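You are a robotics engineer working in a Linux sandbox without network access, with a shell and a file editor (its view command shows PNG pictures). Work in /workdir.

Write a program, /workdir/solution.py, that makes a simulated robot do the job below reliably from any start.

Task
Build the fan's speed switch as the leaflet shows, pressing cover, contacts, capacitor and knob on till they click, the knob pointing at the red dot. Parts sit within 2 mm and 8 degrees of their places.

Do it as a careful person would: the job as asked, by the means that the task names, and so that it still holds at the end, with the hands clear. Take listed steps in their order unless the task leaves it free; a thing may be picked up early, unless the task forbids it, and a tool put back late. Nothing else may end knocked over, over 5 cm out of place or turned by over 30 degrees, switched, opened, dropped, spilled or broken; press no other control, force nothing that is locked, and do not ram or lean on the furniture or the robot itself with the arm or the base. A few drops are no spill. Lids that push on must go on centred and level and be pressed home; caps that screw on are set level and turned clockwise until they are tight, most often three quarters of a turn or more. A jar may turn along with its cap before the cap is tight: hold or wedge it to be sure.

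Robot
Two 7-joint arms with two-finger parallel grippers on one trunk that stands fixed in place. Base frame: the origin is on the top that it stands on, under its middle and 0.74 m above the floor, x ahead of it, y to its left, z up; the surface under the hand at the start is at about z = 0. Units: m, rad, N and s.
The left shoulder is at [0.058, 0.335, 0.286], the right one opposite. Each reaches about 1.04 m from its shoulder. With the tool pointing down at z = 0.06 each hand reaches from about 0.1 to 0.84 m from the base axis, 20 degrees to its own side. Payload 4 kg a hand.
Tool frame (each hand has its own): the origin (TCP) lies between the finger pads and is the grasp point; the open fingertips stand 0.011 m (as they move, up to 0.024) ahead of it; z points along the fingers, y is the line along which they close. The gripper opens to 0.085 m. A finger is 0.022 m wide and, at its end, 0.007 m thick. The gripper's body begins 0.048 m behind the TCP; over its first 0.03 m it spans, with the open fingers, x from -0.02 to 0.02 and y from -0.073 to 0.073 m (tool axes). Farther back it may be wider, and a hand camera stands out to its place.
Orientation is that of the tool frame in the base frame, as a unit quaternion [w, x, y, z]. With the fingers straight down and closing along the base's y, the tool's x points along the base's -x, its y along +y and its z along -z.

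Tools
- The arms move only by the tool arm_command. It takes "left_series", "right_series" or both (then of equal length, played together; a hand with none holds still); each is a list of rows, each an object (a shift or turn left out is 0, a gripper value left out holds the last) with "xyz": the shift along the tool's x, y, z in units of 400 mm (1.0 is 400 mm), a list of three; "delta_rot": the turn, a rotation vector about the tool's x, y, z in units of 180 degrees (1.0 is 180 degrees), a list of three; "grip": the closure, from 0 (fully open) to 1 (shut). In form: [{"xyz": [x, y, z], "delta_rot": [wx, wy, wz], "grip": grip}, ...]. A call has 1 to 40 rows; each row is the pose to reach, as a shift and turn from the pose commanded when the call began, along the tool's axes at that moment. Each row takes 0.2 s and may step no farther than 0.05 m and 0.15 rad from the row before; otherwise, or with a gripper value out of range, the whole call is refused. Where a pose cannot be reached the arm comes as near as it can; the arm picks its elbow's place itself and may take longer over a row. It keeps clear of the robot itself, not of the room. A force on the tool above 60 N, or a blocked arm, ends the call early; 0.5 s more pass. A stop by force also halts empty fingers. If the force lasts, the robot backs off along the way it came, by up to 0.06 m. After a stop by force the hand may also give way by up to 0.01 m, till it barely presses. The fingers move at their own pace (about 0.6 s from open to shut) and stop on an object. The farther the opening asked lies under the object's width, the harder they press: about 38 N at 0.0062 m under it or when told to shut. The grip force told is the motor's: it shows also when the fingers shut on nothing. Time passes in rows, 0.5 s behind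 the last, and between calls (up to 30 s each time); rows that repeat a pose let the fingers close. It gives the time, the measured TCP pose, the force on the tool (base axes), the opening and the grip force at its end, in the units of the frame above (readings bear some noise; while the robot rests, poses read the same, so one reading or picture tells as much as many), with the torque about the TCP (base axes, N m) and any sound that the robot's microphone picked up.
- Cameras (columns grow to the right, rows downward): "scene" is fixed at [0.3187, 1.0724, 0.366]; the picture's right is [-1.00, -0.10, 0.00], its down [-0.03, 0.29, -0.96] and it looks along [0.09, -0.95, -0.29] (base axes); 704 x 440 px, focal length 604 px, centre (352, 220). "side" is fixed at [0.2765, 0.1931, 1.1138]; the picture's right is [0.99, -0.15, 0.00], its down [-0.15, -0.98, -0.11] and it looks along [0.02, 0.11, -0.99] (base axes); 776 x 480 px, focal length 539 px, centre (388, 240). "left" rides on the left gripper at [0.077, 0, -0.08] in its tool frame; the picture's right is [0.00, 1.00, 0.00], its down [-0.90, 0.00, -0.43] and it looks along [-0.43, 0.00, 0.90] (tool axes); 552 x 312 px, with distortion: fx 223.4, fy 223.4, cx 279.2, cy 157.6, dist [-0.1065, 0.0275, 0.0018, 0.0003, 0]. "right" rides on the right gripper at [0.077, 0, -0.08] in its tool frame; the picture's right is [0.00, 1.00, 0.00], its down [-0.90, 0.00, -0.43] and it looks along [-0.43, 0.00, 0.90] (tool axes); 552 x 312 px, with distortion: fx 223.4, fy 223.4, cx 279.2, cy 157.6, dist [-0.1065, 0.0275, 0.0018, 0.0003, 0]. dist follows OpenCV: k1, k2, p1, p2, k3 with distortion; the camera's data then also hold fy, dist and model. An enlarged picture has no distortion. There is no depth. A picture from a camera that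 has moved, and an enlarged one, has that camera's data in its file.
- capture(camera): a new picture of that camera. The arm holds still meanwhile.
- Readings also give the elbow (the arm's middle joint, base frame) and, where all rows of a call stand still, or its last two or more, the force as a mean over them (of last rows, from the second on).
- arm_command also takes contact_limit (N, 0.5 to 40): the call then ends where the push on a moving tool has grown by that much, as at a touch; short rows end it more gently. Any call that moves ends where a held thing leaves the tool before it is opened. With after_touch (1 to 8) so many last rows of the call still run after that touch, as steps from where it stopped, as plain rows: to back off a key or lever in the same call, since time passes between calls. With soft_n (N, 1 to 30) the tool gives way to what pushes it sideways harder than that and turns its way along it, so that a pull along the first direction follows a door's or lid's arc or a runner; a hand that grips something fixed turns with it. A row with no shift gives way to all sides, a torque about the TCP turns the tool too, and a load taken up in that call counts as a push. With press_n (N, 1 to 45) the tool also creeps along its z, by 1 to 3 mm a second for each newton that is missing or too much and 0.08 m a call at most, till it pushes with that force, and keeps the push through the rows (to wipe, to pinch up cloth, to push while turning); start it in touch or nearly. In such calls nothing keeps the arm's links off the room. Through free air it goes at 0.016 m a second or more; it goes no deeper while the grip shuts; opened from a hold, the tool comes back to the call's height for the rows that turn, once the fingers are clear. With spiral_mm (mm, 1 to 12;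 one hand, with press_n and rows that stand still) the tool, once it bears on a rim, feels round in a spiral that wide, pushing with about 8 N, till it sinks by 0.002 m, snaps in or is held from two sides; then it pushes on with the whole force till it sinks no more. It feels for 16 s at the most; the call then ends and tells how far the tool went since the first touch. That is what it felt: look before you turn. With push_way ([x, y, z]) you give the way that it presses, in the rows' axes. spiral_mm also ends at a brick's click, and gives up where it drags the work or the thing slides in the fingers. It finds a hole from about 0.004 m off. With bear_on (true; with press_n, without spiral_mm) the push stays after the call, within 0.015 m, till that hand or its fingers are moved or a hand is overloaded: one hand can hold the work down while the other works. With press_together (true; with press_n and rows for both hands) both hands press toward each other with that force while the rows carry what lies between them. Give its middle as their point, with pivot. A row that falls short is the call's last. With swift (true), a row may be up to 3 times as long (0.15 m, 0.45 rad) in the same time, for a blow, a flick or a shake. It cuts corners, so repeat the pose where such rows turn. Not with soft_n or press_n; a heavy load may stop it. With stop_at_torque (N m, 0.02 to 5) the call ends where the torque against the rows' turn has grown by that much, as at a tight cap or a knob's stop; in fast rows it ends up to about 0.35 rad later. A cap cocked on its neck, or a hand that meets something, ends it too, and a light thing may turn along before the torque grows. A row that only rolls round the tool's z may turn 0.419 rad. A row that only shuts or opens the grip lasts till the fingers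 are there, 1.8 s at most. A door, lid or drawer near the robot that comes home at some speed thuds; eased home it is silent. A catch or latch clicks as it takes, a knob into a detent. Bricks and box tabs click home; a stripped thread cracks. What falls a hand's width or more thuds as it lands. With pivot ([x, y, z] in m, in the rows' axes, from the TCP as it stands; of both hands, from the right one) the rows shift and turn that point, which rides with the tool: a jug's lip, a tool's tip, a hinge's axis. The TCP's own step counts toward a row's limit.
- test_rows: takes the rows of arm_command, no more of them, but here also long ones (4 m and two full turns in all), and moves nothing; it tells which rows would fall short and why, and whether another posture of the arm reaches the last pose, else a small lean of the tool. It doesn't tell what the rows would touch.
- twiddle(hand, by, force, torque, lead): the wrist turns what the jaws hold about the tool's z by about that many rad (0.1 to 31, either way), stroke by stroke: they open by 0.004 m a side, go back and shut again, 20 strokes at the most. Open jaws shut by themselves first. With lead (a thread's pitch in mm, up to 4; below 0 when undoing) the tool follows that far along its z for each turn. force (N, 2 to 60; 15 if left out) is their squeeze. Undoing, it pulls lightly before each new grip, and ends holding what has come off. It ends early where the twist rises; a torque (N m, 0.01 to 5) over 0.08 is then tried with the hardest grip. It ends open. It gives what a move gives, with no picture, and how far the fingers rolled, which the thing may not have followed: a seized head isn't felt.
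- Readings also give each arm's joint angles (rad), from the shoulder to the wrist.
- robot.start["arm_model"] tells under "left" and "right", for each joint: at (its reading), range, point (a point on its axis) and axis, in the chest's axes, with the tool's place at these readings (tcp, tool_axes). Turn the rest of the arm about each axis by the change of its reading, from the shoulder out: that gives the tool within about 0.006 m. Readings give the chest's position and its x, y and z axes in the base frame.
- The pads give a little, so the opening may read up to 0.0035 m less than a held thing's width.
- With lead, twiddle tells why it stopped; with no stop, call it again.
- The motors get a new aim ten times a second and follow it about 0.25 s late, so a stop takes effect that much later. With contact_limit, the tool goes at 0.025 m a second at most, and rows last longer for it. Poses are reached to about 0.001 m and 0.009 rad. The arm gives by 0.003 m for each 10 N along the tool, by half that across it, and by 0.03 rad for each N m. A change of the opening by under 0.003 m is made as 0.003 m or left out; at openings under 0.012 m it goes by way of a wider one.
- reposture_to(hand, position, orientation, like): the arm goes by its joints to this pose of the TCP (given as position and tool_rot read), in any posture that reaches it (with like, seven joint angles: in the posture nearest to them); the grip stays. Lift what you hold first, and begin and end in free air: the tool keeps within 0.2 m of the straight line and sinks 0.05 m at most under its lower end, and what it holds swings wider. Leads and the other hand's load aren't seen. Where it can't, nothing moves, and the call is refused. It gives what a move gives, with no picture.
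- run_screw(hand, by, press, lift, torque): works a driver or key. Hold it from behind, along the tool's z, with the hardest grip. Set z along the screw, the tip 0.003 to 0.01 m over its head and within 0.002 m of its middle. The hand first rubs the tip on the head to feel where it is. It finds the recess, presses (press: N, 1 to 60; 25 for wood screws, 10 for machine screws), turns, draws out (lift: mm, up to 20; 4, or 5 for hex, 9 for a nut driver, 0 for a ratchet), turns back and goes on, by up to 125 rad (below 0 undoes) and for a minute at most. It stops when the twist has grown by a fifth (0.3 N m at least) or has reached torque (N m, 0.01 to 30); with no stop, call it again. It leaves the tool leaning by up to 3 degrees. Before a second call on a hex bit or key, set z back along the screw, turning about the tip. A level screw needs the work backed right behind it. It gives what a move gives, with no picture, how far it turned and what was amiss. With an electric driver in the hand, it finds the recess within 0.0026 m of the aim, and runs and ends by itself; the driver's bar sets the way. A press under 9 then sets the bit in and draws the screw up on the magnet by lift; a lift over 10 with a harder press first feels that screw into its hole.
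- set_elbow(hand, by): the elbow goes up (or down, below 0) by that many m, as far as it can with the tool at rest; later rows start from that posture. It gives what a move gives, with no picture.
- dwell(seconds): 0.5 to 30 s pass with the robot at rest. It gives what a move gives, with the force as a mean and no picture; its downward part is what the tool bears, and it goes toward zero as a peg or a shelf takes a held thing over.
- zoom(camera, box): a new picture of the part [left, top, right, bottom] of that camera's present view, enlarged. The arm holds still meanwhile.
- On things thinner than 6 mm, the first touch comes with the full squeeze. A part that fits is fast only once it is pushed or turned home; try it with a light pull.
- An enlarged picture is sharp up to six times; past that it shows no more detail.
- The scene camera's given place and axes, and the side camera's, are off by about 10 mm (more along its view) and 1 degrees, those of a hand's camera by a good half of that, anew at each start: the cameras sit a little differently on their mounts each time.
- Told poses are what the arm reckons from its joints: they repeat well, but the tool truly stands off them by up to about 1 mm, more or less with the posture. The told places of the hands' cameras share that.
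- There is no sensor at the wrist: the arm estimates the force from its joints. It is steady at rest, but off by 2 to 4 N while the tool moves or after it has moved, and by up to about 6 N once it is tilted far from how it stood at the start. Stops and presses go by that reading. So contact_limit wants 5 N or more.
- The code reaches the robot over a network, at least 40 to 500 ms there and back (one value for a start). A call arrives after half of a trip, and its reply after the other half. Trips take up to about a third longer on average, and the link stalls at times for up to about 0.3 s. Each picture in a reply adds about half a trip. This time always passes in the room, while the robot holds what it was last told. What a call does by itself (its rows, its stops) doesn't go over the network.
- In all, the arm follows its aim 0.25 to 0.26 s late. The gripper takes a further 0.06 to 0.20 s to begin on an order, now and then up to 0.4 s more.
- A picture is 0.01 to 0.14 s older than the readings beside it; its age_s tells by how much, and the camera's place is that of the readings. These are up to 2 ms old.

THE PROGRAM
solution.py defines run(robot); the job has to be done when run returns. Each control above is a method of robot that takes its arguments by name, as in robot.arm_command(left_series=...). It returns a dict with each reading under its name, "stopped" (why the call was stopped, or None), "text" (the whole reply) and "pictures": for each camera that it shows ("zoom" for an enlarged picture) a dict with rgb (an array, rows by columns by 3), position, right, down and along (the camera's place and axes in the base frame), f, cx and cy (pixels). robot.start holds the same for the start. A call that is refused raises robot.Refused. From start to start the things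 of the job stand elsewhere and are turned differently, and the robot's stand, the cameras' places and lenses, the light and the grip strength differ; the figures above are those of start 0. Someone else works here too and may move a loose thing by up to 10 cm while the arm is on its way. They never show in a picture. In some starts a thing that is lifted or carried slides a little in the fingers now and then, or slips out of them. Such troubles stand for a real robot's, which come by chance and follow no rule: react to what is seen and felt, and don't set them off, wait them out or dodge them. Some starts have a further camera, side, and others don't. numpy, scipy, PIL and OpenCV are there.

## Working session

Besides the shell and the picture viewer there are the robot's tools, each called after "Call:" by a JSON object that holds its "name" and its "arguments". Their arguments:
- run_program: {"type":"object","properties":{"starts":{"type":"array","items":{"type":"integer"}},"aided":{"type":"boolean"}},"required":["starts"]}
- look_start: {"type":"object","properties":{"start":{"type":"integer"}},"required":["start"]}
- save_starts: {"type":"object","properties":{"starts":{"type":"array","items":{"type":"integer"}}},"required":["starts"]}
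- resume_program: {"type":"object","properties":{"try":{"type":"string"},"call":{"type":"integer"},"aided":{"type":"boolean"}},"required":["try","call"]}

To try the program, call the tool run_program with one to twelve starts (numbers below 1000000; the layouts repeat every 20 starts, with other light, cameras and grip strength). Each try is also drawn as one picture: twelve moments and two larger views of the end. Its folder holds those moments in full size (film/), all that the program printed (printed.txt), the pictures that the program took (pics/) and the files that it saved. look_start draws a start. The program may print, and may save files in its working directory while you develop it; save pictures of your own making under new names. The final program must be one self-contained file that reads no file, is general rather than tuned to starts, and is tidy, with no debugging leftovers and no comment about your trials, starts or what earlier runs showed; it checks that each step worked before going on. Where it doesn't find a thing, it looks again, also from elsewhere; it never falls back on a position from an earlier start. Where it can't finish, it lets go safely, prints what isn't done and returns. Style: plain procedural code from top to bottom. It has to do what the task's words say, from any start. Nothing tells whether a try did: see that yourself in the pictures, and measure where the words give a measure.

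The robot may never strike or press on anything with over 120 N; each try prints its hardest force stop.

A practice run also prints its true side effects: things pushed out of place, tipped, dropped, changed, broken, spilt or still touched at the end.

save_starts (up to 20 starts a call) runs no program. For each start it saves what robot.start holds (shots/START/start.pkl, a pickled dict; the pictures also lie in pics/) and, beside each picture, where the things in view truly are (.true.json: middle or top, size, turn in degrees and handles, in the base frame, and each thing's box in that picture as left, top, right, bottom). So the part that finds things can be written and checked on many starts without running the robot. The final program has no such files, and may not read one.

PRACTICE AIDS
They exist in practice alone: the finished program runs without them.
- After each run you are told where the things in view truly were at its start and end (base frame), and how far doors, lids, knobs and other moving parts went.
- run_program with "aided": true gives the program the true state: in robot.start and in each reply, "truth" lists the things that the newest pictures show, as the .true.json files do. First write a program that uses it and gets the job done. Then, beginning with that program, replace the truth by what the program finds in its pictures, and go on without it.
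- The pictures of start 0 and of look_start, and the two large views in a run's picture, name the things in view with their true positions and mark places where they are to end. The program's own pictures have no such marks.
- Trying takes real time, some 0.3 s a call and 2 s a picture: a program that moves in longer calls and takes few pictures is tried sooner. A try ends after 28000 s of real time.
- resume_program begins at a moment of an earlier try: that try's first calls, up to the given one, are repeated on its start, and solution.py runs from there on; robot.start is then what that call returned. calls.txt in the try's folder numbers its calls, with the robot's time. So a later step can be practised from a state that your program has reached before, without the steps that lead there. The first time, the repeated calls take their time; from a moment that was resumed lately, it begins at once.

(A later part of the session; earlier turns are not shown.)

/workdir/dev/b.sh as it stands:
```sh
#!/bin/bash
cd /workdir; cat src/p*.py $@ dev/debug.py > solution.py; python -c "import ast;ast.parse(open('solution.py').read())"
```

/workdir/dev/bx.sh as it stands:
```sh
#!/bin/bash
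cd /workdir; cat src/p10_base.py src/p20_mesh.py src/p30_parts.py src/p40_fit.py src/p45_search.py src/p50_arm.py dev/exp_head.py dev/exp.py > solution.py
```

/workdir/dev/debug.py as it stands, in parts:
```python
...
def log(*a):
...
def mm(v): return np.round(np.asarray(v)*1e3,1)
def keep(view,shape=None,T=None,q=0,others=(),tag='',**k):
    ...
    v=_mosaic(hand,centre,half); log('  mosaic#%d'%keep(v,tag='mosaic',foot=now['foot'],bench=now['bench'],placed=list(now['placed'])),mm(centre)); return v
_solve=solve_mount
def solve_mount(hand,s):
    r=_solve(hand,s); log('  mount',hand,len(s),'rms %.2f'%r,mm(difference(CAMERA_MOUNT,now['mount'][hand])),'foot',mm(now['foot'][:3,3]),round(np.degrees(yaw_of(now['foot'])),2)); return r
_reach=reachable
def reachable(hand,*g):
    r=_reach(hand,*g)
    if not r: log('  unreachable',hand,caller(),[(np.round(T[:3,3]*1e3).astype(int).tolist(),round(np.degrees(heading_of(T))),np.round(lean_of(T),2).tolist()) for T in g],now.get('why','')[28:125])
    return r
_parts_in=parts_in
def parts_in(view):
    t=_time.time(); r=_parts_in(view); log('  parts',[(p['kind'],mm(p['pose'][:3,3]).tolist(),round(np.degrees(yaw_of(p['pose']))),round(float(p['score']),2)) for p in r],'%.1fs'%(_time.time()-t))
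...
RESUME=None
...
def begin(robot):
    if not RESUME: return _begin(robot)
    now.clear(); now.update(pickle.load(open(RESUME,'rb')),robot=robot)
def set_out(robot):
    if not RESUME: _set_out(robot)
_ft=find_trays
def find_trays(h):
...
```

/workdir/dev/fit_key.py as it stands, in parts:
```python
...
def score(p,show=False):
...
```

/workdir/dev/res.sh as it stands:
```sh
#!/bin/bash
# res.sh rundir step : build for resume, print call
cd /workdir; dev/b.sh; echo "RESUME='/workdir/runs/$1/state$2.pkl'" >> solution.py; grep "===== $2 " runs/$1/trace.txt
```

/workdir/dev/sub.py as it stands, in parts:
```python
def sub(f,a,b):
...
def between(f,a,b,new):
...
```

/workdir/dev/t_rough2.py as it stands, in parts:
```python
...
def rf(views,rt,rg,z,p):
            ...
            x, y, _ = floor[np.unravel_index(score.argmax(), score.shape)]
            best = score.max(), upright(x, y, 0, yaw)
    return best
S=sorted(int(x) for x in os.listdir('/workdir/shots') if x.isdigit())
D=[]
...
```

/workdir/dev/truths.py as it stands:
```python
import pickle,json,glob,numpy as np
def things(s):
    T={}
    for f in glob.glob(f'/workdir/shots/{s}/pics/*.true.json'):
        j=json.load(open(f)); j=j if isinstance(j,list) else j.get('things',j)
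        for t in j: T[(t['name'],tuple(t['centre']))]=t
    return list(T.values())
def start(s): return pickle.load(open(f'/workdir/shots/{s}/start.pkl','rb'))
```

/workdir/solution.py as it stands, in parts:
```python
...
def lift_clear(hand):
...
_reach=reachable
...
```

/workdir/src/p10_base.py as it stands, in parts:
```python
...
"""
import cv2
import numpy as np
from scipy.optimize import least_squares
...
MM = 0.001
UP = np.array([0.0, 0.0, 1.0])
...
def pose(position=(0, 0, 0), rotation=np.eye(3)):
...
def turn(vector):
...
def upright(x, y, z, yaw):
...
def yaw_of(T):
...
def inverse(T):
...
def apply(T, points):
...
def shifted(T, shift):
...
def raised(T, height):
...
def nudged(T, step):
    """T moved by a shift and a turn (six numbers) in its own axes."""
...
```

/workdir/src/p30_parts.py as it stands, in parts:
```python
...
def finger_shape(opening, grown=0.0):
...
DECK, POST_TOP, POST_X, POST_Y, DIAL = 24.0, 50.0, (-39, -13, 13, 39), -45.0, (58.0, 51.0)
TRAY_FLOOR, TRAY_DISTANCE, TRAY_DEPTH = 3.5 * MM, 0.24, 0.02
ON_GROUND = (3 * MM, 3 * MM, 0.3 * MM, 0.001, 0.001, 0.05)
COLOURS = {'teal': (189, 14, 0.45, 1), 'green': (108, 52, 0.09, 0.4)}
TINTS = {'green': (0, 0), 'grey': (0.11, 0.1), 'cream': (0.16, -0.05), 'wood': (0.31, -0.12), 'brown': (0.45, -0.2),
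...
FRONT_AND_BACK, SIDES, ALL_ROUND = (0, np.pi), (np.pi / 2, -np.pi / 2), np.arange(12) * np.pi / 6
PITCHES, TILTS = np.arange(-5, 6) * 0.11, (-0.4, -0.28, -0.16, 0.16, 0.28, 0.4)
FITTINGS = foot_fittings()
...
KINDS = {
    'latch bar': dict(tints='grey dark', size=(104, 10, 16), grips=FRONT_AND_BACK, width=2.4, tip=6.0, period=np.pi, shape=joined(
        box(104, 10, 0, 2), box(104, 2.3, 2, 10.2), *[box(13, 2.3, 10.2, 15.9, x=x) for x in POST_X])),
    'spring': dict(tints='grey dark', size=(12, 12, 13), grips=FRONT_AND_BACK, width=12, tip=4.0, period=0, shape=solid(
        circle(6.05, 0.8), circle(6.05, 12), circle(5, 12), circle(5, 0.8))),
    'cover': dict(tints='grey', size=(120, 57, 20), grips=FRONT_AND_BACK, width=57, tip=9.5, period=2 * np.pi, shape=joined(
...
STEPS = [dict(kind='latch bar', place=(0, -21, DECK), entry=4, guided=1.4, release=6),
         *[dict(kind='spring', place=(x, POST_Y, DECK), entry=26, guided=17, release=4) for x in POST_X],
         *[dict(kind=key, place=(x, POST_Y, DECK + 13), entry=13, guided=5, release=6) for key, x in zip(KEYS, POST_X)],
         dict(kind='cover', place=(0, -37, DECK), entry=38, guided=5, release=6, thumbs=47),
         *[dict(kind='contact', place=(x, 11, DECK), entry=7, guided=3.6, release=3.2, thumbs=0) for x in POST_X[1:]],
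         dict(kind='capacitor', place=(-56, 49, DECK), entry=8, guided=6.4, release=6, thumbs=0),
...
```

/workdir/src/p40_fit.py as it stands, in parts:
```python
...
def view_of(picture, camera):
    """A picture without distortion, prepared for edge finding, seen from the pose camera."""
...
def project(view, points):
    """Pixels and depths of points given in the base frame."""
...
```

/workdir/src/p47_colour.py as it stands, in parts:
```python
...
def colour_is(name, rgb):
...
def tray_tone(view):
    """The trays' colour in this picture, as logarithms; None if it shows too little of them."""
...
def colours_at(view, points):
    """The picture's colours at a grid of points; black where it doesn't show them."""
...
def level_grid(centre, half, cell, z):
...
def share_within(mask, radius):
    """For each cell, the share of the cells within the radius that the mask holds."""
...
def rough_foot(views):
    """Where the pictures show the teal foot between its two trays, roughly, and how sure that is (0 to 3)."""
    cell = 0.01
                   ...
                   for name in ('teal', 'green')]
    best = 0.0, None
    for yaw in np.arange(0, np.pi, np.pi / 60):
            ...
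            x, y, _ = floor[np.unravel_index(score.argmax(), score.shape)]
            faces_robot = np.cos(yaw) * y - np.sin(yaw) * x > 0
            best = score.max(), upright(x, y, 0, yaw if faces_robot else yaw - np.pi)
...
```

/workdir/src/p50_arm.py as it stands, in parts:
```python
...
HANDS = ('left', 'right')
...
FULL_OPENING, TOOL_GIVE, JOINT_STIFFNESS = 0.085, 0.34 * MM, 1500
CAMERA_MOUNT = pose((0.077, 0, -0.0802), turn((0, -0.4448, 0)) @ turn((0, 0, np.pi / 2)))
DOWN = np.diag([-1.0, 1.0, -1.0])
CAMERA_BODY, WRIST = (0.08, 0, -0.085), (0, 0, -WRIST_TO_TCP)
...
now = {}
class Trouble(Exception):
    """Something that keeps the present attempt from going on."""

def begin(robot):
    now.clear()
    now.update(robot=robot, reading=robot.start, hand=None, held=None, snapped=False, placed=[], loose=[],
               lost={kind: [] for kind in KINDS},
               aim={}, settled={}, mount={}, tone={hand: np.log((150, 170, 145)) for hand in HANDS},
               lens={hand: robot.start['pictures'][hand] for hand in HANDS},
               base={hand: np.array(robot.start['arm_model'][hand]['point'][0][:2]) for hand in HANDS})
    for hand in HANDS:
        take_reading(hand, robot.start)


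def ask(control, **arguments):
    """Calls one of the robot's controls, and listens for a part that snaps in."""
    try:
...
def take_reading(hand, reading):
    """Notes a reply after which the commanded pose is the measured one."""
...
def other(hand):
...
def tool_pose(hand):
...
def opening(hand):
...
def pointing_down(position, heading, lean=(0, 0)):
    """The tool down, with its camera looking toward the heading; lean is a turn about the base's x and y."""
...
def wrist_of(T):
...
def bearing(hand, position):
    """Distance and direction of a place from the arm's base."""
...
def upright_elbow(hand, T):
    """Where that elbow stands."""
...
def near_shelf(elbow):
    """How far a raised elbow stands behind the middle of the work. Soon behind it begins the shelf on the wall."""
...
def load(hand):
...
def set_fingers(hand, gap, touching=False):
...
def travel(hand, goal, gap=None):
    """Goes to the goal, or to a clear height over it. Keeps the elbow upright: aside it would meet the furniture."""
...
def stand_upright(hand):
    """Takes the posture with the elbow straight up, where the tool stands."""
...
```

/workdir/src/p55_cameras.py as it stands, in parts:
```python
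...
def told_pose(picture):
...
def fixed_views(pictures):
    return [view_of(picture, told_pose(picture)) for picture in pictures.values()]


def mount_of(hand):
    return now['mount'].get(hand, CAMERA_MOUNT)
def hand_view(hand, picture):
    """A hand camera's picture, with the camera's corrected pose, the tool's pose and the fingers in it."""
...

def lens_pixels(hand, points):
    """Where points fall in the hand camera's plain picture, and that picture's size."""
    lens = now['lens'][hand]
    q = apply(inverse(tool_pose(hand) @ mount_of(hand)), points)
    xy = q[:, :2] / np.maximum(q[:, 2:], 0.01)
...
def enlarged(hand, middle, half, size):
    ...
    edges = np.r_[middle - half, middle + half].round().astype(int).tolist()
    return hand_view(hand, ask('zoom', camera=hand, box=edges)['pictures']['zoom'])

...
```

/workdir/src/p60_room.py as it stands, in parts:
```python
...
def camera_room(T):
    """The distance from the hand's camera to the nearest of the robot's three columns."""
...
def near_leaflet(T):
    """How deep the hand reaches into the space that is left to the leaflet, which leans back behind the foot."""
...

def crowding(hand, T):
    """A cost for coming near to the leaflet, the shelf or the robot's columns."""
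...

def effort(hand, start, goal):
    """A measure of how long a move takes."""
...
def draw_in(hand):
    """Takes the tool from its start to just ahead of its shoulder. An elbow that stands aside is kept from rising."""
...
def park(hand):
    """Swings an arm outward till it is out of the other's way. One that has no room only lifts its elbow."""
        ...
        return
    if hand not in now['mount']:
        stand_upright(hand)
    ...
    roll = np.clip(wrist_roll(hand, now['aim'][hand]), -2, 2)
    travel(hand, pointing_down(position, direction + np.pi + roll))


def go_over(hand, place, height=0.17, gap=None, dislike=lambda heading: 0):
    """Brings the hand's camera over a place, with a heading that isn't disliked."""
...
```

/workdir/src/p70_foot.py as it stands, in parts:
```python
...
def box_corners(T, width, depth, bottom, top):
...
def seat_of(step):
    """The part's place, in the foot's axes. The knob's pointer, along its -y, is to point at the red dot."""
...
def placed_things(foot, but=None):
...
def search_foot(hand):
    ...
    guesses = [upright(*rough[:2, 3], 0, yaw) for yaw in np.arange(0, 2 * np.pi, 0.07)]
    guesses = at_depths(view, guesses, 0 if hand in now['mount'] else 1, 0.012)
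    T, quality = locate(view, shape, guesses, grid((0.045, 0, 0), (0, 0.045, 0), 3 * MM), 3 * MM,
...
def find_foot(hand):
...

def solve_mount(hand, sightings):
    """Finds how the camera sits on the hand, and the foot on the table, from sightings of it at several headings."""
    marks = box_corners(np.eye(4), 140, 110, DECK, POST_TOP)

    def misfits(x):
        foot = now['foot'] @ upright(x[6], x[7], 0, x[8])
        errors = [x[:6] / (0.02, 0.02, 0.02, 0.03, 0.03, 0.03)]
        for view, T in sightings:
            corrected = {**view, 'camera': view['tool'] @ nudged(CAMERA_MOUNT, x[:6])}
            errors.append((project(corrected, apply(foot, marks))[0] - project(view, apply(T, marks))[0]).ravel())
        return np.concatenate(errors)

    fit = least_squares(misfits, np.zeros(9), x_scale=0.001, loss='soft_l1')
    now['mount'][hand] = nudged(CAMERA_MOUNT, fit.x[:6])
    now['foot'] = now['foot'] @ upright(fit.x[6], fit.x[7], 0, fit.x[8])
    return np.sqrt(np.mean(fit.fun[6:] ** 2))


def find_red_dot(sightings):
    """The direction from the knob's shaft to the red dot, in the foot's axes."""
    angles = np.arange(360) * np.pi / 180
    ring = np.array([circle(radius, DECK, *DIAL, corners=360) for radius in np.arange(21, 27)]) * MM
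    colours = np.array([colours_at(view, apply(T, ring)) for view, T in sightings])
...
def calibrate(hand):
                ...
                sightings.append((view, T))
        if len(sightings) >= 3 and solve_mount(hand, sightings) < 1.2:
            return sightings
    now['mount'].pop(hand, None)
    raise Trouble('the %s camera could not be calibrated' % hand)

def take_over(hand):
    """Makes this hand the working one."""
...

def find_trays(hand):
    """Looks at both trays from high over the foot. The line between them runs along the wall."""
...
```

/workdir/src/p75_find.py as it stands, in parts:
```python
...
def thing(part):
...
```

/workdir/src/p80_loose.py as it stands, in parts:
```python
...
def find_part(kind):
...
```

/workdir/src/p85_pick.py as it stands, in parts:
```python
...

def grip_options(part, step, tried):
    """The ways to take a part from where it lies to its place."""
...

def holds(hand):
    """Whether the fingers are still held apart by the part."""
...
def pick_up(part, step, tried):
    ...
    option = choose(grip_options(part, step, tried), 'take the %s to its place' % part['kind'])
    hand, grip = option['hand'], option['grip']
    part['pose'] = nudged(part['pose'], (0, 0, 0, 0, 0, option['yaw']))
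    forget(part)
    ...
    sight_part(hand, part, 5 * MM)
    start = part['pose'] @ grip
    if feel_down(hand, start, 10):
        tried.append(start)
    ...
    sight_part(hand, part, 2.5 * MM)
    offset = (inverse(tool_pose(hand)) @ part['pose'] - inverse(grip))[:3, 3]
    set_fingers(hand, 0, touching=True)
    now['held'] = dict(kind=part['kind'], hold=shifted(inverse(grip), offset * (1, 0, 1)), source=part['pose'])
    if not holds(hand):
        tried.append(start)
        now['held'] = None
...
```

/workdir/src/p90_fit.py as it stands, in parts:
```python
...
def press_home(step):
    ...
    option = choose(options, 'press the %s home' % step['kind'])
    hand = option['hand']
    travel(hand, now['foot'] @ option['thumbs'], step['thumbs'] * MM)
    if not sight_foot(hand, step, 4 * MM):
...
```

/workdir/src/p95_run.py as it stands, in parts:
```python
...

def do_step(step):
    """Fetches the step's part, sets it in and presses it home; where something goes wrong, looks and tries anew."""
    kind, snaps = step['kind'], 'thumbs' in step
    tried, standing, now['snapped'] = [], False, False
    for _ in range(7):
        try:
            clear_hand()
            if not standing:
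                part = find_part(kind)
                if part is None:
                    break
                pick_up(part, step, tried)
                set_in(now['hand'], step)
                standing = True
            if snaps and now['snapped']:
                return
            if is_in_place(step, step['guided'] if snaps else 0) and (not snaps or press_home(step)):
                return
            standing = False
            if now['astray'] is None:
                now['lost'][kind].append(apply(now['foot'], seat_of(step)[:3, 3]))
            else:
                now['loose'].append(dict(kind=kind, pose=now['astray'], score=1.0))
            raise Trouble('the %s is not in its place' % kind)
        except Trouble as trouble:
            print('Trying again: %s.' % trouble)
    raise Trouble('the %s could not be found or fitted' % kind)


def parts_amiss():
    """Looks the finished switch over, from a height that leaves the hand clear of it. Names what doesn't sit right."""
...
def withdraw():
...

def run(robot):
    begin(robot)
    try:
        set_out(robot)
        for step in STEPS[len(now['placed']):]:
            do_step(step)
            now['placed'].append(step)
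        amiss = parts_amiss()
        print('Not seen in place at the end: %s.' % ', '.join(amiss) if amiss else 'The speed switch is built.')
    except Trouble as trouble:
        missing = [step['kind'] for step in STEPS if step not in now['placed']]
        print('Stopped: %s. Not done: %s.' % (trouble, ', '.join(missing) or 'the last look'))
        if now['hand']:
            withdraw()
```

```bash
cd /workdir/dev && python - <<'E'
from truths import *
for s in list(range(20))+[101,104,114,221,341,354,438,446]:
    st=start(s); print(s,st['left_position'],st['right_position'],st['left_elbow'],st['right_elbow'])
E
cat ../runs/028_start459/calls.txt | awk '{print $4}' | sort | uniq -c; cat t_reach.py | head -50
```

```text
0 [0.4189, 0.5961, 0.258] [0.3736, -0.3357, 0.2442] [0.2029, 0.3941, 0.6761] [0.2201, -0.062, 0.5678]
1 [0.4548, 0.0646, 0.2235] [0.4118, -0.3545, 0.2748] [0.248, 0.2661, 0.6571] [0.19, -0.5768, 0.601]
2 [0.4923, 0.5648, 0.2832] [0.3754, 0.0313, 0.2528] [0.263, 0.358, 0.653] [0.095, -0.0941, 0.6331]
3 [0.4286, 0.4577, 0.3251] [0.3642, -0.2576, 0.2445] [0.172, 0.283, 0.6892] [0.1288, -0.0518, 0.5951]
4 [0.375, 0.0321, 0.2704] [0.5008, -0.4516, 0.2644] [0.176, 0.2542, 0.6828] [0.286, -0.228, 0.626]
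5 [0.4728, 0.5854, 0.2608] [0.3734, -0.3358, 0.2441] [0.245, 0.3878, 0.659] [0.2198, -0.0621, 0.568]
6 [0.4375, 0.6124, 0.2926] [0.3639, -0.2578, 0.2442] [0.2131, 0.4029, 0.6711] [0.109, -0.0889, 0.6279]
7 [0.4236, 0.5415, 0.2986] [0.3636, -0.2572, 0.2444] [0.19, 0.346, 0.6861] [0.0932, -0.1361, 0.6581]
8 [0.433, 0.4998, 0.3102] [0.3737, -0.3351, 0.2441] [0.1852, 0.319, 0.6881] [0.198, -0.077, 0.5931]
9 [0.4531, 0.5923, 0.3082] [0.3639, -0.2579, 0.2443] [0.231, 0.3749, 0.6681] [0.1091, -0.089, 0.6271]
10 [0.4062, 0.4639, 0.2909] [0.3745, -0.3354, 0.2441] [0.1369, 0.3322, 0.699] [0.195, -0.0801, 0.596]
11 [0.4325, 0.4539, 0.2712] [0.3642, -0.2576, 0.2441] [0.1669, 0.3278, 0.6932] [0.1213, -0.065, 0.607]
12 [0.4913, 0.6021, 0.2652] [0.3735, -0.3354, 0.2443] [0.2739, 0.3852, 0.6438] [0.1841, -0.091, 0.6089]
13 [0.4661, 0.5434, 0.3018] [0.3639, -0.2576, 0.244] [0.233, 0.341, 0.6687] [0.1329, -0.047, 0.588]
14 [0.4516, 0.5222, 0.2242] [0.3741, 0.0403, 0.2244] [0.2339, 0.3398, 0.669] [0.1951, -0.187, 0.6579]
15 [0.3774, 0.5419, 0.3543] [0.364, -0.2584, 0.244] [0.134, 0.346, 0.6998] [0.1089, -0.0889, 0.6269]
16 [0.3597, 0.5134, 0.3329] [0.3641, -0.2572, 0.2437] [0.106, 0.339, 0.7039] [0.1331, -0.047, 0.5891]
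17 [0.3761, -0.0017, 0.2488] [0.4242, -0.4626, 0.2511] [0.167, 0.2031, 0.6729] [0.1942, -0.285, 0.6819]
18 [0.3737, 0.3352, 0.2441] [0.3876, -0.4341, 0.3044] [0.185, 0.089, 0.608] [0.117, -0.3009, 0.7019]
19 [0.389, 0.5921, 0.3046] [0.4518, 0.0857, 0.2541] [0.3829, 0.2841, 0.552] [0.2379, -0.138, 0.616]
101 [0.458, 0.0405, 0.2525] [0.4403, -0.4464, 0.2484] [0.242, 0.248, 0.656] [0.2079, -0.27, 0.6749]
104 [0.4586, 0.0324, 0.2507] [0.2864, -0.2442, 0.3422] [0.224, 0.2191, 0.657] [0.0589, -0.458, 0.687]
114 [0.2436, 0.287, 0.3445] [0.3755, 0.0283, 0.2242] [0.0451, 0.5309, 0.655] [0.1939, -0.195, 0.661]
221 [0.4543, 0.0777, 0.2246] [0.4545, -0.4325, 0.2808] [0.2481, 0.2811, 0.6589] [0.1959, -0.6101, 0.5688]
341 [0.3767, 0.009, 0.2242] [0.4397, -0.3188, 0.2841] [0.1819, 0.214, 0.6719] [0.2231, -0.546, 0.608]
354 [0.4218, 0.623, 0.276] [0.3733, 0.0465, 0.2246] [0.157, 0.4751, 0.669] [0.1949, -0.183, 0.6561]
438 [0.3737, 0.335, 0.2441] [0.4057, -0.4781, 0.3495] [0.19, 0.0841, 0.602] [0.1331, -0.3268, 0.7]
446 [0.4271, 0.6193, 0.3316] [0.374, -0.3352, 0.1814] [0.204, 0.4009, 0.675] [0.2328, -0.0631, 0.5609]
    217 arm_command
      3 capture
      2 reposture_to
     10 set_elbow
     37 test_rows
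    138 zoom
exec(open('/workdir/dev/lib.py').read())
class R: pass
for s in eval(sys.argv[1]):
    r=R(); r.start=start(s); begin(r)
    f=[t for k in (s,s+100) for t in things(k) if 'foot' in t['name']][0]
    now['foot']=upright(*f['centre'][:2],0,np.radians(f['yaw'])); now['dot']=-np.pi/2
    P=true_parts(s); now['loose']=[dict(kind=k,pose=T,score=1) for k,T in P]
    bar=[T for k,T in P if k=='latch bar']
    now['bench']=upright(*f['centre'][:2],0,yaw_of(bar[0]) if bar else np.radians(f['yaw']))
    if np.cos(yaw_of(now['bench'])-yaw_of(now['foot']))<0: now['bench']=nudged(now['bench'],(0,0,0,0,0,np.pi))
    cov=[T for k,T in P if k=='cover']
    if bar and cov: now['bench']=upright(*((bar[0]+cov[0])/2)[:2,3],0,yaw_of(now['bench']))@pose((0,-0.081,0))
    print(np.degrees(yaw_of(now['bench'])).round(),end=' ')
    now['hand']=min(HANDS,key=lambda h:depth_on_bench(now['base'][h])); out=[]
    for step in STEPS:
        part=best_known(step['kind'],0)
        if part is None: out.append('?'); continue
        o=sorted(grip_options(part,step,[]),key=lambda o:o['cost'])
        if not o: out.append('NONE')
        else: out.append('%s%d/%.0f'%(o[0]['hand'][0],round(np.linalg.norm(lean_of(o[0]['poses'][0]))/.11),o[0]['cost'])); now['hand']=o[0]['hand']; out[-1]+=''.join('^%.0f'%(x*1e3) for x in [max(near_shelf(upright_elbow(o[0]['hand'],T)) for T in o[0]['poses'])] if x>0)
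        forget(part); now['placed'].append(step)
    print(s,f['centre'][:2],f['yaw'],' '.join(out))
```

```bash
cd /workdir && cp -r src dev/src_before_029 && python - <<'E'
import sys; sys.path.insert(0,'dev')
from sub import *
# --- tool pose from the readings
between('p50_arm.py','CAMERA_MOUNT = pose','DOWN = np.diag','')
between('p50_arm.py','def begin(robot):','def ask(','''def begin(robot):
    now.clear()
    now.update(robot=robot, hand=None, held=None, snapped=False, placed=[], loose=[], lost={kind: [] for kind in KINDS},
               calibrated=set(), aim={}, settled={}, base={}, lens={}, mount={}, tone={})
    for hand in HANDS:
        take_reading(hand, robot.start)
        now['base'][hand] = np.array(robot.start['arm_model'][hand]['point'][0][:2])
        now['lens'][hand] = robot.start['pictures'][hand]
        now['mount'][hand] = inverse(tool_pose(hand)) @ told_pose(now['lens'][hand])
        now['tone'][hand] = np.log(TRAY_COLOUR)


''')
sub('p30_parts.py',"COLOURS = {","TRAY_COLOUR = (150, 170, 145)\nCOLOURS = {")
between('p55_cameras.py','def mount_of(hand):','def lens_pixels','''def hand_view(hand, reply, name):
    """A hand camera's picture, with the tool's pose, the camera's corrected pose and the fingers in it."""
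    now['reading'] = reply
    tool = tool_pose(hand)
    view = view_of(reply['pictures'][name], tool @ now['mount'][hand])
    view.update({'tool': tool, 'fingers': (finger_shape(opening(hand), 0.4), tool), 'tray tone': now['tone'][hand]})
    return view


def wide_view(hand):
    view = hand_view(hand, ask('capture', camera=hand), hand)
    if tray_tone(view) is not None:
        now['tone'][hand] = view['tray tone'] = tray_tone(view)
    return view


''')
sub('p55_cameras.py',"tool_pose(hand) @ mount_of(hand)","tool_pose(hand) @ now['mount'][hand]")
sub('p55_cameras.py',"hand_view(hand, ask('zoom', camera=hand, box=edges)['pictures']['zoom'])","hand_view(hand, ask('zoom', camera=hand, box=edges), 'zoom')")
sub('p60_room.py',"if hand not in now['mount']:","if hand not in now['calibrated']:")
sub('p70_foot.py',"0 if hand in now['mount'] else 1","0 if hand in now['calibrated'] else 1")
between('p70_foot.py','def solve_mount','def find_red_dot','''def solve_mount(hand, sightings):
    """Finds how the camera sits on the hand, and the foot on the table. Tells whether the sightings agree on that."""
    marks = box_corners(np.eye(4), 140, 110, DECK, POST_TOP)

    def misfits(x):
        foot = now['foot'] @ upright(x[6], x[7], 0, x[8])
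        errors = [x[:6] / (0.02, 0.02, 0.02, 0.03, 0.03, 0.03)]
        for view, T in sightings:
            corrected = {**view, 'camera': nudged(view['camera'], x[:6])}
            errors.append((project(corrected, apply(foot, marks))[0] - project(view, apply(T, marks))[0]).ravel())
        return np.concatenate(errors)

    fit = least_squares(misfits, np.zeros(9), x_scale=0.001, loss='soft_l1')
    if np.sqrt(np.mean(fit.fun[6:] ** 2)) > 1.5:
        return False
    now['mount'][hand] = nudged(now['mount'][hand], fit.x[:6])
    now['foot'] = now['foot'] @ upright(fit.x[6], fit.x[7], 0, fit.x[8])
    now['calibrated'].add(hand)
    return True


''')
sub('p70_foot.py',"solve_mount(hand, sightings) < 1.2:","solve_mount(hand, sightings):")
sub('p70_foot.py',"    now['mount'].pop(hand, None)\n","")
sub('p70_foot.py',"    if hand not in now['mount']:","    if hand not in now['calibrated']:")
# --- bench
between('p47_colour.py',"            faces_robot = ",None,"            best = score.max(), upright(x, y, 0, yaw)\n    return best\n")
sub('p47_colour.py',"best = 0.0, None","best = 0.0, np.eye(4)")
sub('p47_colour.py','''"""Where the pictures show the teal foot between its two trays, roughly, and how sure that is (0 to 3)."""''','''"""How surely (0 to 3) the pictures show the teal foot between its two trays, and roughly where."""''')
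between('p70_foot.py','def find_trays',None,'''def note_bench(T):
    """Notes the middle of the work, with x along the wall and y toward it. The trays are expected left and right."""
    now.update(bench=T, trays=[apply(T, (side * TRAY_DISTANCE, TRAY_DEPTH, 0)) for side in (-1, 1)])


def find_trays(hand):
    """Looks at both trays from high over the foot. The line between them runs along the wall."""
    go_over(hand, now['foot'][:3, 3], 0.26, dislike=lambda heading: 2 * abs(np.cos(heading - yaw_of(now['bench']))))
    view = wide_view(hand)
    for i, place in enumerate(now['trays']):
        floor = level_grid(place, 0.2, 0.005, TRAY_FLOOR)
        share = share_within(colour_is('green', colours_at(view, floor)), 0.125 / 0.005)
        if share.max() > 0.3:
            now['trays'][i] = floor[share > 0.95 * share.max()].mean(0)
    x, y, _ = now['trays'][1] - now['trays'][0]
    now['bench'] = upright(*np.mean(now['trays'], 0)[:2], 0, np.arctan2(y, x)) @ pose((0, -TRAY_DEPTH, 0))


def nearest_hand(place):
    return min(HANDS, key=lambda hand: bearing(hand, place)[0])


def set_out(robot):
    """Finds the work, first roughly and then from near, and brings the arms to where they can begin."""
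    pictures = list(robot.start['pictures'].values())
    sure, bench = rough_foot(fixed_views(pictures))
    draw_in(other(nearest_hand(bench[:3, 3])))
    draw_in(nearest_hand(bench[:3, 3]))
    if sure < 1:
        pictures += [ask('capture', camera=name)['pictures'][name] for name in robot.start['pictures']]
        sure, bench = rough_foot(fixed_views(pictures))
    if sure < 0.05:
        raise Trouble('the fan foot is not to be seen')
    now['hand'] = hand = nearest_hand(bench[:3, 3])
    if apply(inverse(bench), (*now['base'][hand] / 2, 0))[1] > 0:
        bench = nudged(bench, (0, 0, 0, 0, 0, np.pi))
    note_bench(bench)
    now['foot'] = bench
    stand_upright(hand)
    find_foot(hand)
    agree = np.cos(yaw_of(bench) - yaw_of(now['foot'])) > 0.9
    note_bench(pose(now['foot'][:3, 3], (bench if agree else now['foot'])[:3, :3]))
    take_over(hand)
    find_trays(hand)
    park(other(hand))
    now['unseen'] = now['trays'][::-1]
''')
sub('p55_cameras.py',"for picture in pictures.values()]","for picture in pictures]")
# --- parking
sub('p60_room.py',"    travel(hand, pointing_down(position, direction + np.pi + roll))\n","    travel(hand, pointing_down(position, direction + np.pi + roll))\n    stand_upright(hand)\n")
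between('p60_room.py','def crowding','def effort','''def forearm_room(hand, T):
    """The distance from the other arm's column to this arm, seen from above."""
    return np.linalg.norm(np.linspace(now['base'][hand], wrist_of(T)[:2], 30) - now['base'][other(hand)], axis=1).min()


def crowding(hand, T):
    """A cost for coming near to the leaflet, the shelf or the robot's columns."""
    return (near_leaflet(T) / (2 * MM) + max(0.0, near_shelf(upright_elbow(hand, T))) / (6 * MM)
            + max(0.0, 0.145 - camera_room(T)) / (10 * MM) + max(0.0, 0.11 - forearm_room(hand, T)) / (3 * MM))


''')
# --- slanted grips
sub('p10_base.py',"import cv2\n","from itertools import product\n\nimport cv2\n")
between('p85_pick.py','def grip_options','def holds','''def slanted(grip, slant, kind):
    """The grip leant sideways. Closing there, the fingers tip the part onto one edge and so square it to them."""
    hinge = pose((0, 0, kind['tip'] * MM))
    T = hinge @ pose(rotation=turn(slant * np.cross(grip[:3, 1], UP))) @ inverse(hinge) @ grip
    return raised(T, abs(slant) * kind['width'] / 2 * MM)


def grip_options(part, step, tried):
    """The ways to take a part from where it lies to its place."""
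    kind, goal = KINDS[part['kind']], now['foot'] @ seat_of(step)
    built = [(FITTINGS, now['foot']), *placed_things(now['foot'])]
    near = [thing(known) for known in now['loose'] if known is not part] + built
    near, built = [points[np.linalg.norm(points - T[:3, 3], axis=1) < 0.08]
                   for points, T in ((points_of(near), part['pose']), (points_of(built), goal))]
    yaws, slants = ((0,), SLANTS) if kind['period'] else (ALL_ROUND, (0,))
    width, options = kind['width'] * MM, []
    for yaw, heading, pitch, slant in product(yaws, kind['grips'], PITCHES, slants):
        grip = tips_at(kind['tip'] * MM, heading, pitch, width)
        approach = slanted(grip, slant, kind)
        start, end = nudged(part['pose'], (0, 0, 0, 0, 0, yaw)) @ approach, goal @ grip
        gap = max((width + 12 * MM, width + 6 * MM), key=lambda gap: min(finger_room(start, gap, near), 2 * MM))
        rooms = np.array([finger_room(start, gap, near), finger_room(end, width + step['release'] * MM, built)])
        cost = (12 * abs(pitch) + 35 * abs(slant) + 3 * np.maximum(2 - rooms / MM, 0).sum()
                + sum(4 * max(0.0, start[:3, 0] @ old[:3, 0]) for old in tried))
        options += ways_to([start, end], cost, yaw=yaw, grip=grip, approach=approach, gap=gap)
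    return options


''')
sub('p30_parts.py',"PITCHES, TILTS = np.arange(-5, 6) * 0.11, (-0.4, -0.28, -0.16, 0.16, 0.28, 0.4)","PITCHES, SLANTS, TILTS = np.arange(-5, 6) * 0.11, (0, -0.12, 0.12, -0.24, 0.24), (-0.4, -0.28, -0.16, 0.16, 0.28, 0.4)")
sub('p85_pick.py',"    start = part['pose'] @ grip\n","    start = part['pose'] @ option['approach']\n")
between('p85_pick.py',"    offset = (inverse(tool_pose","    if not holds(hand):\n        tried","""    offset = (inverse(tool_pose(hand)) @ part['pose'] - inverse(option['approach']))[:3, 3]
    hold = shifted(inverse(option['grip']), offset * (1, 0, 1))
    set_fingers(hand, 0, touching=True)
    now['held'] = dict(kind=part['kind'], hold=hold, source=start @ hold)
""")
sub('p85_pick.py',"    hand, grip = option['hand'], option['grip']\n","    hand = option['hand']\n")
# --- standing part counts as placed
between('p95_run.py','def do_step','def parts_amiss','''def do_step(step):
    """Fetches the step's part, sets it in and presses it home; where something goes wrong, looks and tries anew."""
    kind, snaps = step['kind'], 'thumbs' in step
    tried, now['snapped'] = [], False
    for _ in range(7):
        try:
            clear_hand()
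            if step not in now['placed']:
                part = find_part(kind)
                if part is None:
                    break
                pick_up(part, step, tried)
                set_in(now['hand'], step)
                now['placed'].append(step)
            if snaps and now['snapped']:
                return
            if is_in_place(step, step['guided'] if snaps else 0) and (not snaps or press_home(step)):
                return
            now['placed'].remove(step)
            if now['astray'] is None:
                now['lost'][kind].append(apply(now['foot'], seat_of(step)[:3, 3]))
            else:
                now['loose'].append(dict(kind=kind, pose=now['astray'], score=1.0))
            raise Trouble('the %s is not in its place' % kind)
        except Trouble as trouble:
            print('Trying again: %s.' % trouble)
    raise Trouble('the %s could not be found or fitted' % kind)


''')
between('p95_run.py','def run(robot)',None,'''def run(robot):
    begin(robot)
    to_do = STEPS[len(now['placed']):]
    try:
        set_out(robot)
        while to_do:
            do_step(to_do[0])
            del to_do[0]
        amiss = parts_amiss()
        print('Not seen in place at the end: %s.' % ', '.join(amiss) if amiss else 'The speed switch is built.')
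    except Trouble as trouble:
        print('Stopped: %s. Not done: %s.' % (trouble, ', '.join(step['kind'] for step in to_do) or 'the last look'))
        if now['hand']:
            withdraw()
''')
# debug
D='/workdir/dev/debug.py'
between(D,'_solve=solve_mount','_reach=reachable','''_solve=solve_mount
_lsq=least_squares
def least_squares(*a,**k):
    f=_lsq(*a,**k); log('  rms %.2f'%np.sqrt(np.mean(f.fun[6:]**2)),mm(f.x)); return f
def solve_mount(hand,s):
    r=_solve(hand,s); log('  mount',hand,len(s),r,'foot',mm(now['foot'][:3,3]),round(np.degrees(yaw_of(now['foot'])),2)); return r
_hold_in=hold_in
def hold_in(view,kind,hold,gap):
    T,q=_hold_in(view,kind,hold,gap); log('  locate#%d hold_in q %.2f'%(keep(view,KINDS[kind]['shape'],T,q,(),'sight_held',guess=view['tool']@hold),q)); return T,q
''')
sub(D,"    now.clear(); now.update(pickle.load(open(RESUME,'rb')),robot=robot)","""    now.clear(); now.update(pickle.load(open(RESUME,'rb')),robot=robot)
    if 'calibrated' not in now:
        now['calibrated']=set(now['mount'])
        for h in HANDS: now['mount'].setdefault(h,pose((0.077, 0, -0.0802), turn((0, -0.4448, 0)) @ turn((0, 0, np.pi / 2))))""")
E
grep -n "CAMERA_MOUNT\|mount_of" src/*.py dev/debug.py; dev/res.sh 028_start441 10; cd dev; python t_reach.py "[1,4,14,17,18,19,0]"
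```

```text
===== 10 contact t 424.4 call 289
-88.0 1 [0.232, -0.088] -101.0 r0/1 r0/3 r0/3 r0/3 r0/3 r0/0 r0/0 r0/0 r0/0 l0/4 l0/1 l0/4 l0/7 l0/0 l0/0
-86.0 4 [0.214, -0.085] -84.0 r0/1 r0/3 r0/3 r0/3 r1/4 r0/0 r0/0 r0/0 r0/0 l0/4 l0/1 l0/3 l1/5 l0/0 l0/0
-92.0 14 [0.187, 0.129] -89.0 r1/6 r1/6 r0/4 r0/3 r2/5 r0/3 r2/3 r0/0 r1/1 r0/2^11 r0/1 r1/4 l0/7 l1/2 l0/0
-88.0 17 [0.232, -0.101] -87.0 r0/1 r0/3 r0/3 r0/3 r1/4 r0/0 r0/0 r0/0 r1/2 l0/4 l0/1 l0/4 l0/7 l0/0 l0/0
-44.0 18 [0.368, -0.184] -56.0 r0/1 r0/3 r0/3 r0/3 r0/3 r0/1 r0/1 r0/1 r0/1 r0/1 r0/0 r0/3 r0/3 r0/1 r0/0
-90.0 19 [0.188, 0.124] -99.0 r1/2 r2/5 r1/4 r0/3 r0/3 r0/2 r2/3 r0/0 r1/1 r0/0^0 r0/1 r1/4 l0/7 l0/0 l0/0
-118.0 0 [0.346, 0.22] -131.0 l0/25 l0/3 l0/3 l0/3 l0/3 l0/1 l0/1 l0/1 l0/1 l0/1 l0/0 l0/3 l0/3 l0/1 l0/0
```

```bash
cd /workdir && cat > dev/probe.py <<'E'


def do_step(step):
    hand=now['hand']; lift_clear(hand); stand_upright(other(hand))
    now['loose']=[]
    tray=min(now['trays'],key=lambda t:np.linalg.norm(t[:2]-now['base'][other(hand)]))
    print('tray',tray)
    for st in (STEPS[10],STEPS[13],STEPS[14],STEPS[9]):
      for dyaw in (-0.35,0.35):
        print(st['kind'],dyaw)
        for dy in (-0.09,-0.06,-0.03,0.0):
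            row=[]
            for dx in (-0.10,-0.06,-0.02,0.02,0.06,0.10):
                p=apply(pose(tray,now['bench'][:3,:3]),(dx,dy,0)); p[2]=TRAY_FLOOR
                part=dict(kind=st['kind'],pose=upright(*p,yaw_of(now['bench'])+dyaw))
                o=sorted(grip_options(part,st,[]),key=lambda o:o['cost'])
                mine=[x for x in o if x['hand']==hand]; oth=len(o)-len(mine); res='--'
                if oth<4:
                    for n,x in enumerate(mine[:12]):
                        if _reach(hand,*x['poses']): res='%d/%.0f'%(n,x['cost']); break
                else: res='ok'
                row.append('%4.0f,%4.0f %2d %2d %-6s'%(p[0]*1e3,p[1]*1e3,oth,len(mine),res))
            print(' | '.join(row))
    raise SystemExit
E
dev/res.sh 028_start441 10; cat dev/probe.py >> solution.py; sed -i 's/    raise SystemExit/    raise _Trouble("probe")/' solution.py
```

```text
===== 10 contact t 424.4 call 289
```

Call:
{"name": "resume_program", "arguments": {"try": "028_start441", "call": 289}}

```text
start 441: the program crashed; ended at 507 s after 251 calls; force stops 0; side effects: none; picture: runs/030_start441/film.png
truly, at the start (base frame, m): weighted fan foot middle [0.232, -0.088, 0.025], turned -101.0 degrees; key spring middle [0.155, 0.219, 0.011], turned -88.0 degrees; red switch key middle [0.219, 0.133, 0.017], turned -88.0 degrees; key spring middle [0.156, 0.175, 0.011], turned -88.0 degrees; white switch key middle [0.217, 0.221, 0.017], turned -88.0 degrees; key spring middle [0.157, 0.131, 0.011], turned -88.0 degrees; yellow switch key middle [0.221, 0.089, 0.017], turned -88.0 degrees; key spring middle [0.159, 0.087, 0.011], turned -88.0 degrees; blue switch key middle [0.218, 0.177, 0.017], turned -88.0 degrees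; latch bar middle [0.291, 0.158, 0.012], turned -88.0 degrees; contact block middle [0.168, -0.269, 0.016], turned -90.0 degrees; contact block middle [0.168, -0.325, 0.016], turned -90.0 degrees; contact block middle [0.168, -0.381, 0.016], turned -90.0 degrees; switch cover middle [0.3, -0.325, 0.014], turned -90.0 degrees; capacitor middle [0.224, -0.281, 0.019], turned -90.0 degrees; timer knob middle [0.224, -0.369, 0.013], turned -90.0 degrees
truly, at the end (base frame, m): weighted fan foot middle [0.232, -0.088, 0.025], turned -101.0 degrees; red switch key middle [0.196, -0.042, 0.05], turned -101.0 degrees; white switch key middle [0.192, -0.068, 0.05], turned -101.0 degrees; yellow switch key middle [0.187, -0.093, 0.05], turned -101.0 degrees; blue switch key middle [0.182, -0.119, 0.05], turned -101.0 degrees; latch bar middle [0.213, -0.085, 0.032], turned -101.0 degrees; contact block middle [0.168, -0.269, 0.016], turned -90.0 degrees; contact block middle [0.168, -0.325, 0.016], turned -90.0 degrees; contact block middle [0.168, -0.381, 0.016], turned -90.0 degrees; switch cover middle [0.197, -0.082, 0.034], turned -101.0 degrees; capacitor middle [0.224, -0.281, 0.019], turned -90.0 degrees; timer knob middle [0.224, -0.369, 0.013], turned -90.0 degrees; key tray middle [0.229, 0.156, 0.006], turned -88.0 degrees; contact tray middle [0.24, -0.325, 0.006], turned -90.0 degrees; switch leaflet middle [0.529, -0.075, 0.133], turned -85.0 degrees
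539 ok     |  239,-267 62 478 ok     |  240,-307 12 398 ok     |  241,-347  1 312 0/0    |  241,-387 16 232 ok     |  242,-427 45 153 ok    
knob 0.35
 148,-229 17 382 ok     |  149,-269  2 297 1/1    |  150,-309  0 245 5/3    |  151,-349  0 221 4/3    |  151,-389  0 181 0/2    |  152,-429  3 140 0/3   
 178,-228 30 422 ok     |  179,-268  7 355 ok     |  180,-308  0 293 0/0    |  181,-348  0 252 0/0    |  181,-388  0 200 0/2    |  182,-428  8 144 ok    
 208,-227 59 459 ok     |  209,-267 16 398 ok     |  210,-307  2 330 0/0    |  211,-347  0 268 0/0    |  211,-387  7 206 ok     |  212,-427 30 138 ok    
 238,-227 77 485 ok     |  239,-267 30 432 ok     |  240,-307  7 346 ok     |  241,-347  1 277 0/0    |  241,-387 21 208 ok     |  242,-427 34 136 ok    
cover -0.35
 148,-229 12 54 ok     |  149,-269  7 45 ok     |  150,-309  0 47 2/5    |  151,-349  0 54 --     |  151,-389  0 49 --     |  152,-429  0 41 0/3   
 178,-228 14 75 ok     |  179,-268  7 71 ok     |  180,-308  1 68 0/2    |  181,-348  0 62 4/4    |  181,-388  0 52 0/2    |  182,-428  0 40 0/3   
 208,-227 16 94 ok     |  209,-267  9 86 ok     |  210,-307  3 74 0/1    |  211,-347  0 63 0/0    |  211,-387  0 50 0/2    |  212,-427  3 38 0/3   
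 238,-227 15 96 ok     |  239,-267 10 85 ok     |  240,-307  4 76 ok     |  241,-347  0 60 0/0    |  241,-387  1 48 0/2    |  242,-427  5 36 ok    
cover 0.35
 148,-229  7 51 ok     |  149,-269  1 37 --     |  150,-309  0 33 --     |  151,-349  0 31 --     |  151,-389  0 27 0/4    |  152,-429  0 22 0/7   
 178,-228  8 50 ok     |  179,-268  3 44 0/0    |  180,-308  0 38 3/3    |  181,-348  0 32 0/0    |  181,-388  0 27 0/4    |  182,-428  0 21 0/7   
 208,-227 13 49 ok     |  209,-267  5 43 ok     |  210,-307  1 37 0/0    |  211,-347  0 31 0/0    |  211,-387  0 25 0/2    |  212,-427  1 20 0/3   
 238,-227 17 48 ok     |  239,-267  9 40 ok     |  240,-307  4 35 ok     |  241,-347  0 30 0/0    |  241,-387  1 25 0/2    |  242,-427  1 20 0/3   
Traceback (most recent call last):
  File "solution.py", line 1761, in run
    try: _run(Spy(robot))
         ~~~~^^^^^^^^^^^^
  File "solution.py", line 1643, in run
    do_step(to_do[0])
    ~~~~~~~^^^^^^^^^^
  File "solution.py", line 1789, in do_step
    raise _Trouble("probe")
<run_path>.Trouble: probe
```

```bash
cd /workdir && head -22 runs/030_start441/printed.txt; ls runs | tail -3
```

```text
tray [ 0.24  -0.327  0.004]
contact -0.35
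 148,-229  2 110 0/1    |  149,-269  0 85 1/2    |  150,-309  0 49 1/3    |  151,-349  0 36 1/3    |  151,-389  0 24 0/6    |  152,-429  4 14 ok    
 178,-228  2 108 0/1    |  179,-268  0 90 0/1    |  180,-308  0 54 0/1    |  181,-348  0 36 0/1    |  181,-388  3 23 0/5    |  182,-428  6 15 ok    
 208,-227  8 108 ok     |  209,-267  2 95 0/1    |  210,-307  0 60 0/1    |  211,-347  0 39 0/1    |  211,-387  3 26 0/3    |  212,-427 11 14 ok    
 238,-227 10 104 ok     |  239,-267  6 96 ok     |  240,-307  0 70 0/1    |  241,-347  2 47 0/1    |  241,-387  3 30 0/2    |  242,-427 10 19 ok    
contact 0.35
 148,-229  4 75 ok     |  149,-269  0 60 1/2    |  150,-309  0 49 1/3    |  151,-349  0 37 1/3    |  151,-389  0 31 0/2    |  152,-429  2 26 0/8   
 178,-228  6 81 ok     |  179,-268  3 70 0/1    |  180,-308  0 59 0/1    |  181,-348  0 45 0/1    |  181,-388  0 38 0/2    |  182,-428  4 26 ok    
 208,-227 11 90 ok     |  209,-267  3 80 0/1    |  210,-307  0 66 0/1    |  211,-347  0 47 0/1    |  211,-387  2 41 0/5    |  212,-427  8 18 ok    
 238,-227 10 103 ok     |  239,-267  3 90 0/1    |  240,-307  2 70 0/1    |  241,-347  0 55 0/1    |  241,-387  6 40 ok     |  242,-427 12 16 ok    
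capacitor -0.35
 148,-229 12 46 ok     |  149,-269  7 38 ok     |  150,-309  1 40 3/7    |  151,-349  0 44 --     |  151,-389  0 39 --     |  152,-429  6 31 ok    
 178,-228 16 66 ok     |  179,-268  7 61 ok     |  180,-308  2 59 0/2    |  181,-348  0 53 4/4    |  181,-388  2 42 0/2    |  182,-428 12 30 ok    
 208,-227 21 87 ok     |  209,-267 12 77 ok     |  210,-307  5 64 ok     |  211,-347  0 53 0/0    |  211,-387 12 40 ok     |  212,-427 20 28 ok    
 238,-227 22 90 ok     |  239,-267 13 75 ok     |  240,-307  7 65 ok     |  241,-347  8 50 ok     |  241,-387 14 38 ok     |  242,-427 26 26 ok    
capacitor 0.35
 148,-229  7 44 ok     |  149,-269  1 34 8/8    |  150,-309  0 30 --     |  151,-349  0 27 --     |  151,-389  4 22 ok     |  152,-429  9 17 ok    
 178,-228 12 45 ok     |  179,-268  3 39 0/0    |  180,-308  0 33 3/3    |  181,-348  2 27 0/0    |  181,-388  5 22 ok     |  182,-428 15 16 ok    
 208,-227 19 44 ok     |  209,-267 10 38 ok     |  210,-307  1 31 0/0    |  211,-347  4 25 ok     |  211,-387 12 20 ok     |  212,-427 21 15 ok    
 238,-227 24 40 ok     |  239,-267 13 35 ok     |  240,-307  7 30 ok     |  241,-347  9 25 ok     |  241,-387 16 20 ok     |  242,-427 23 15 ok    
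knob -0.35
028_start458
028_start459
030_start441
```

```bash
cd /workdir && dev/b.sh
```

```text
(no output)
```

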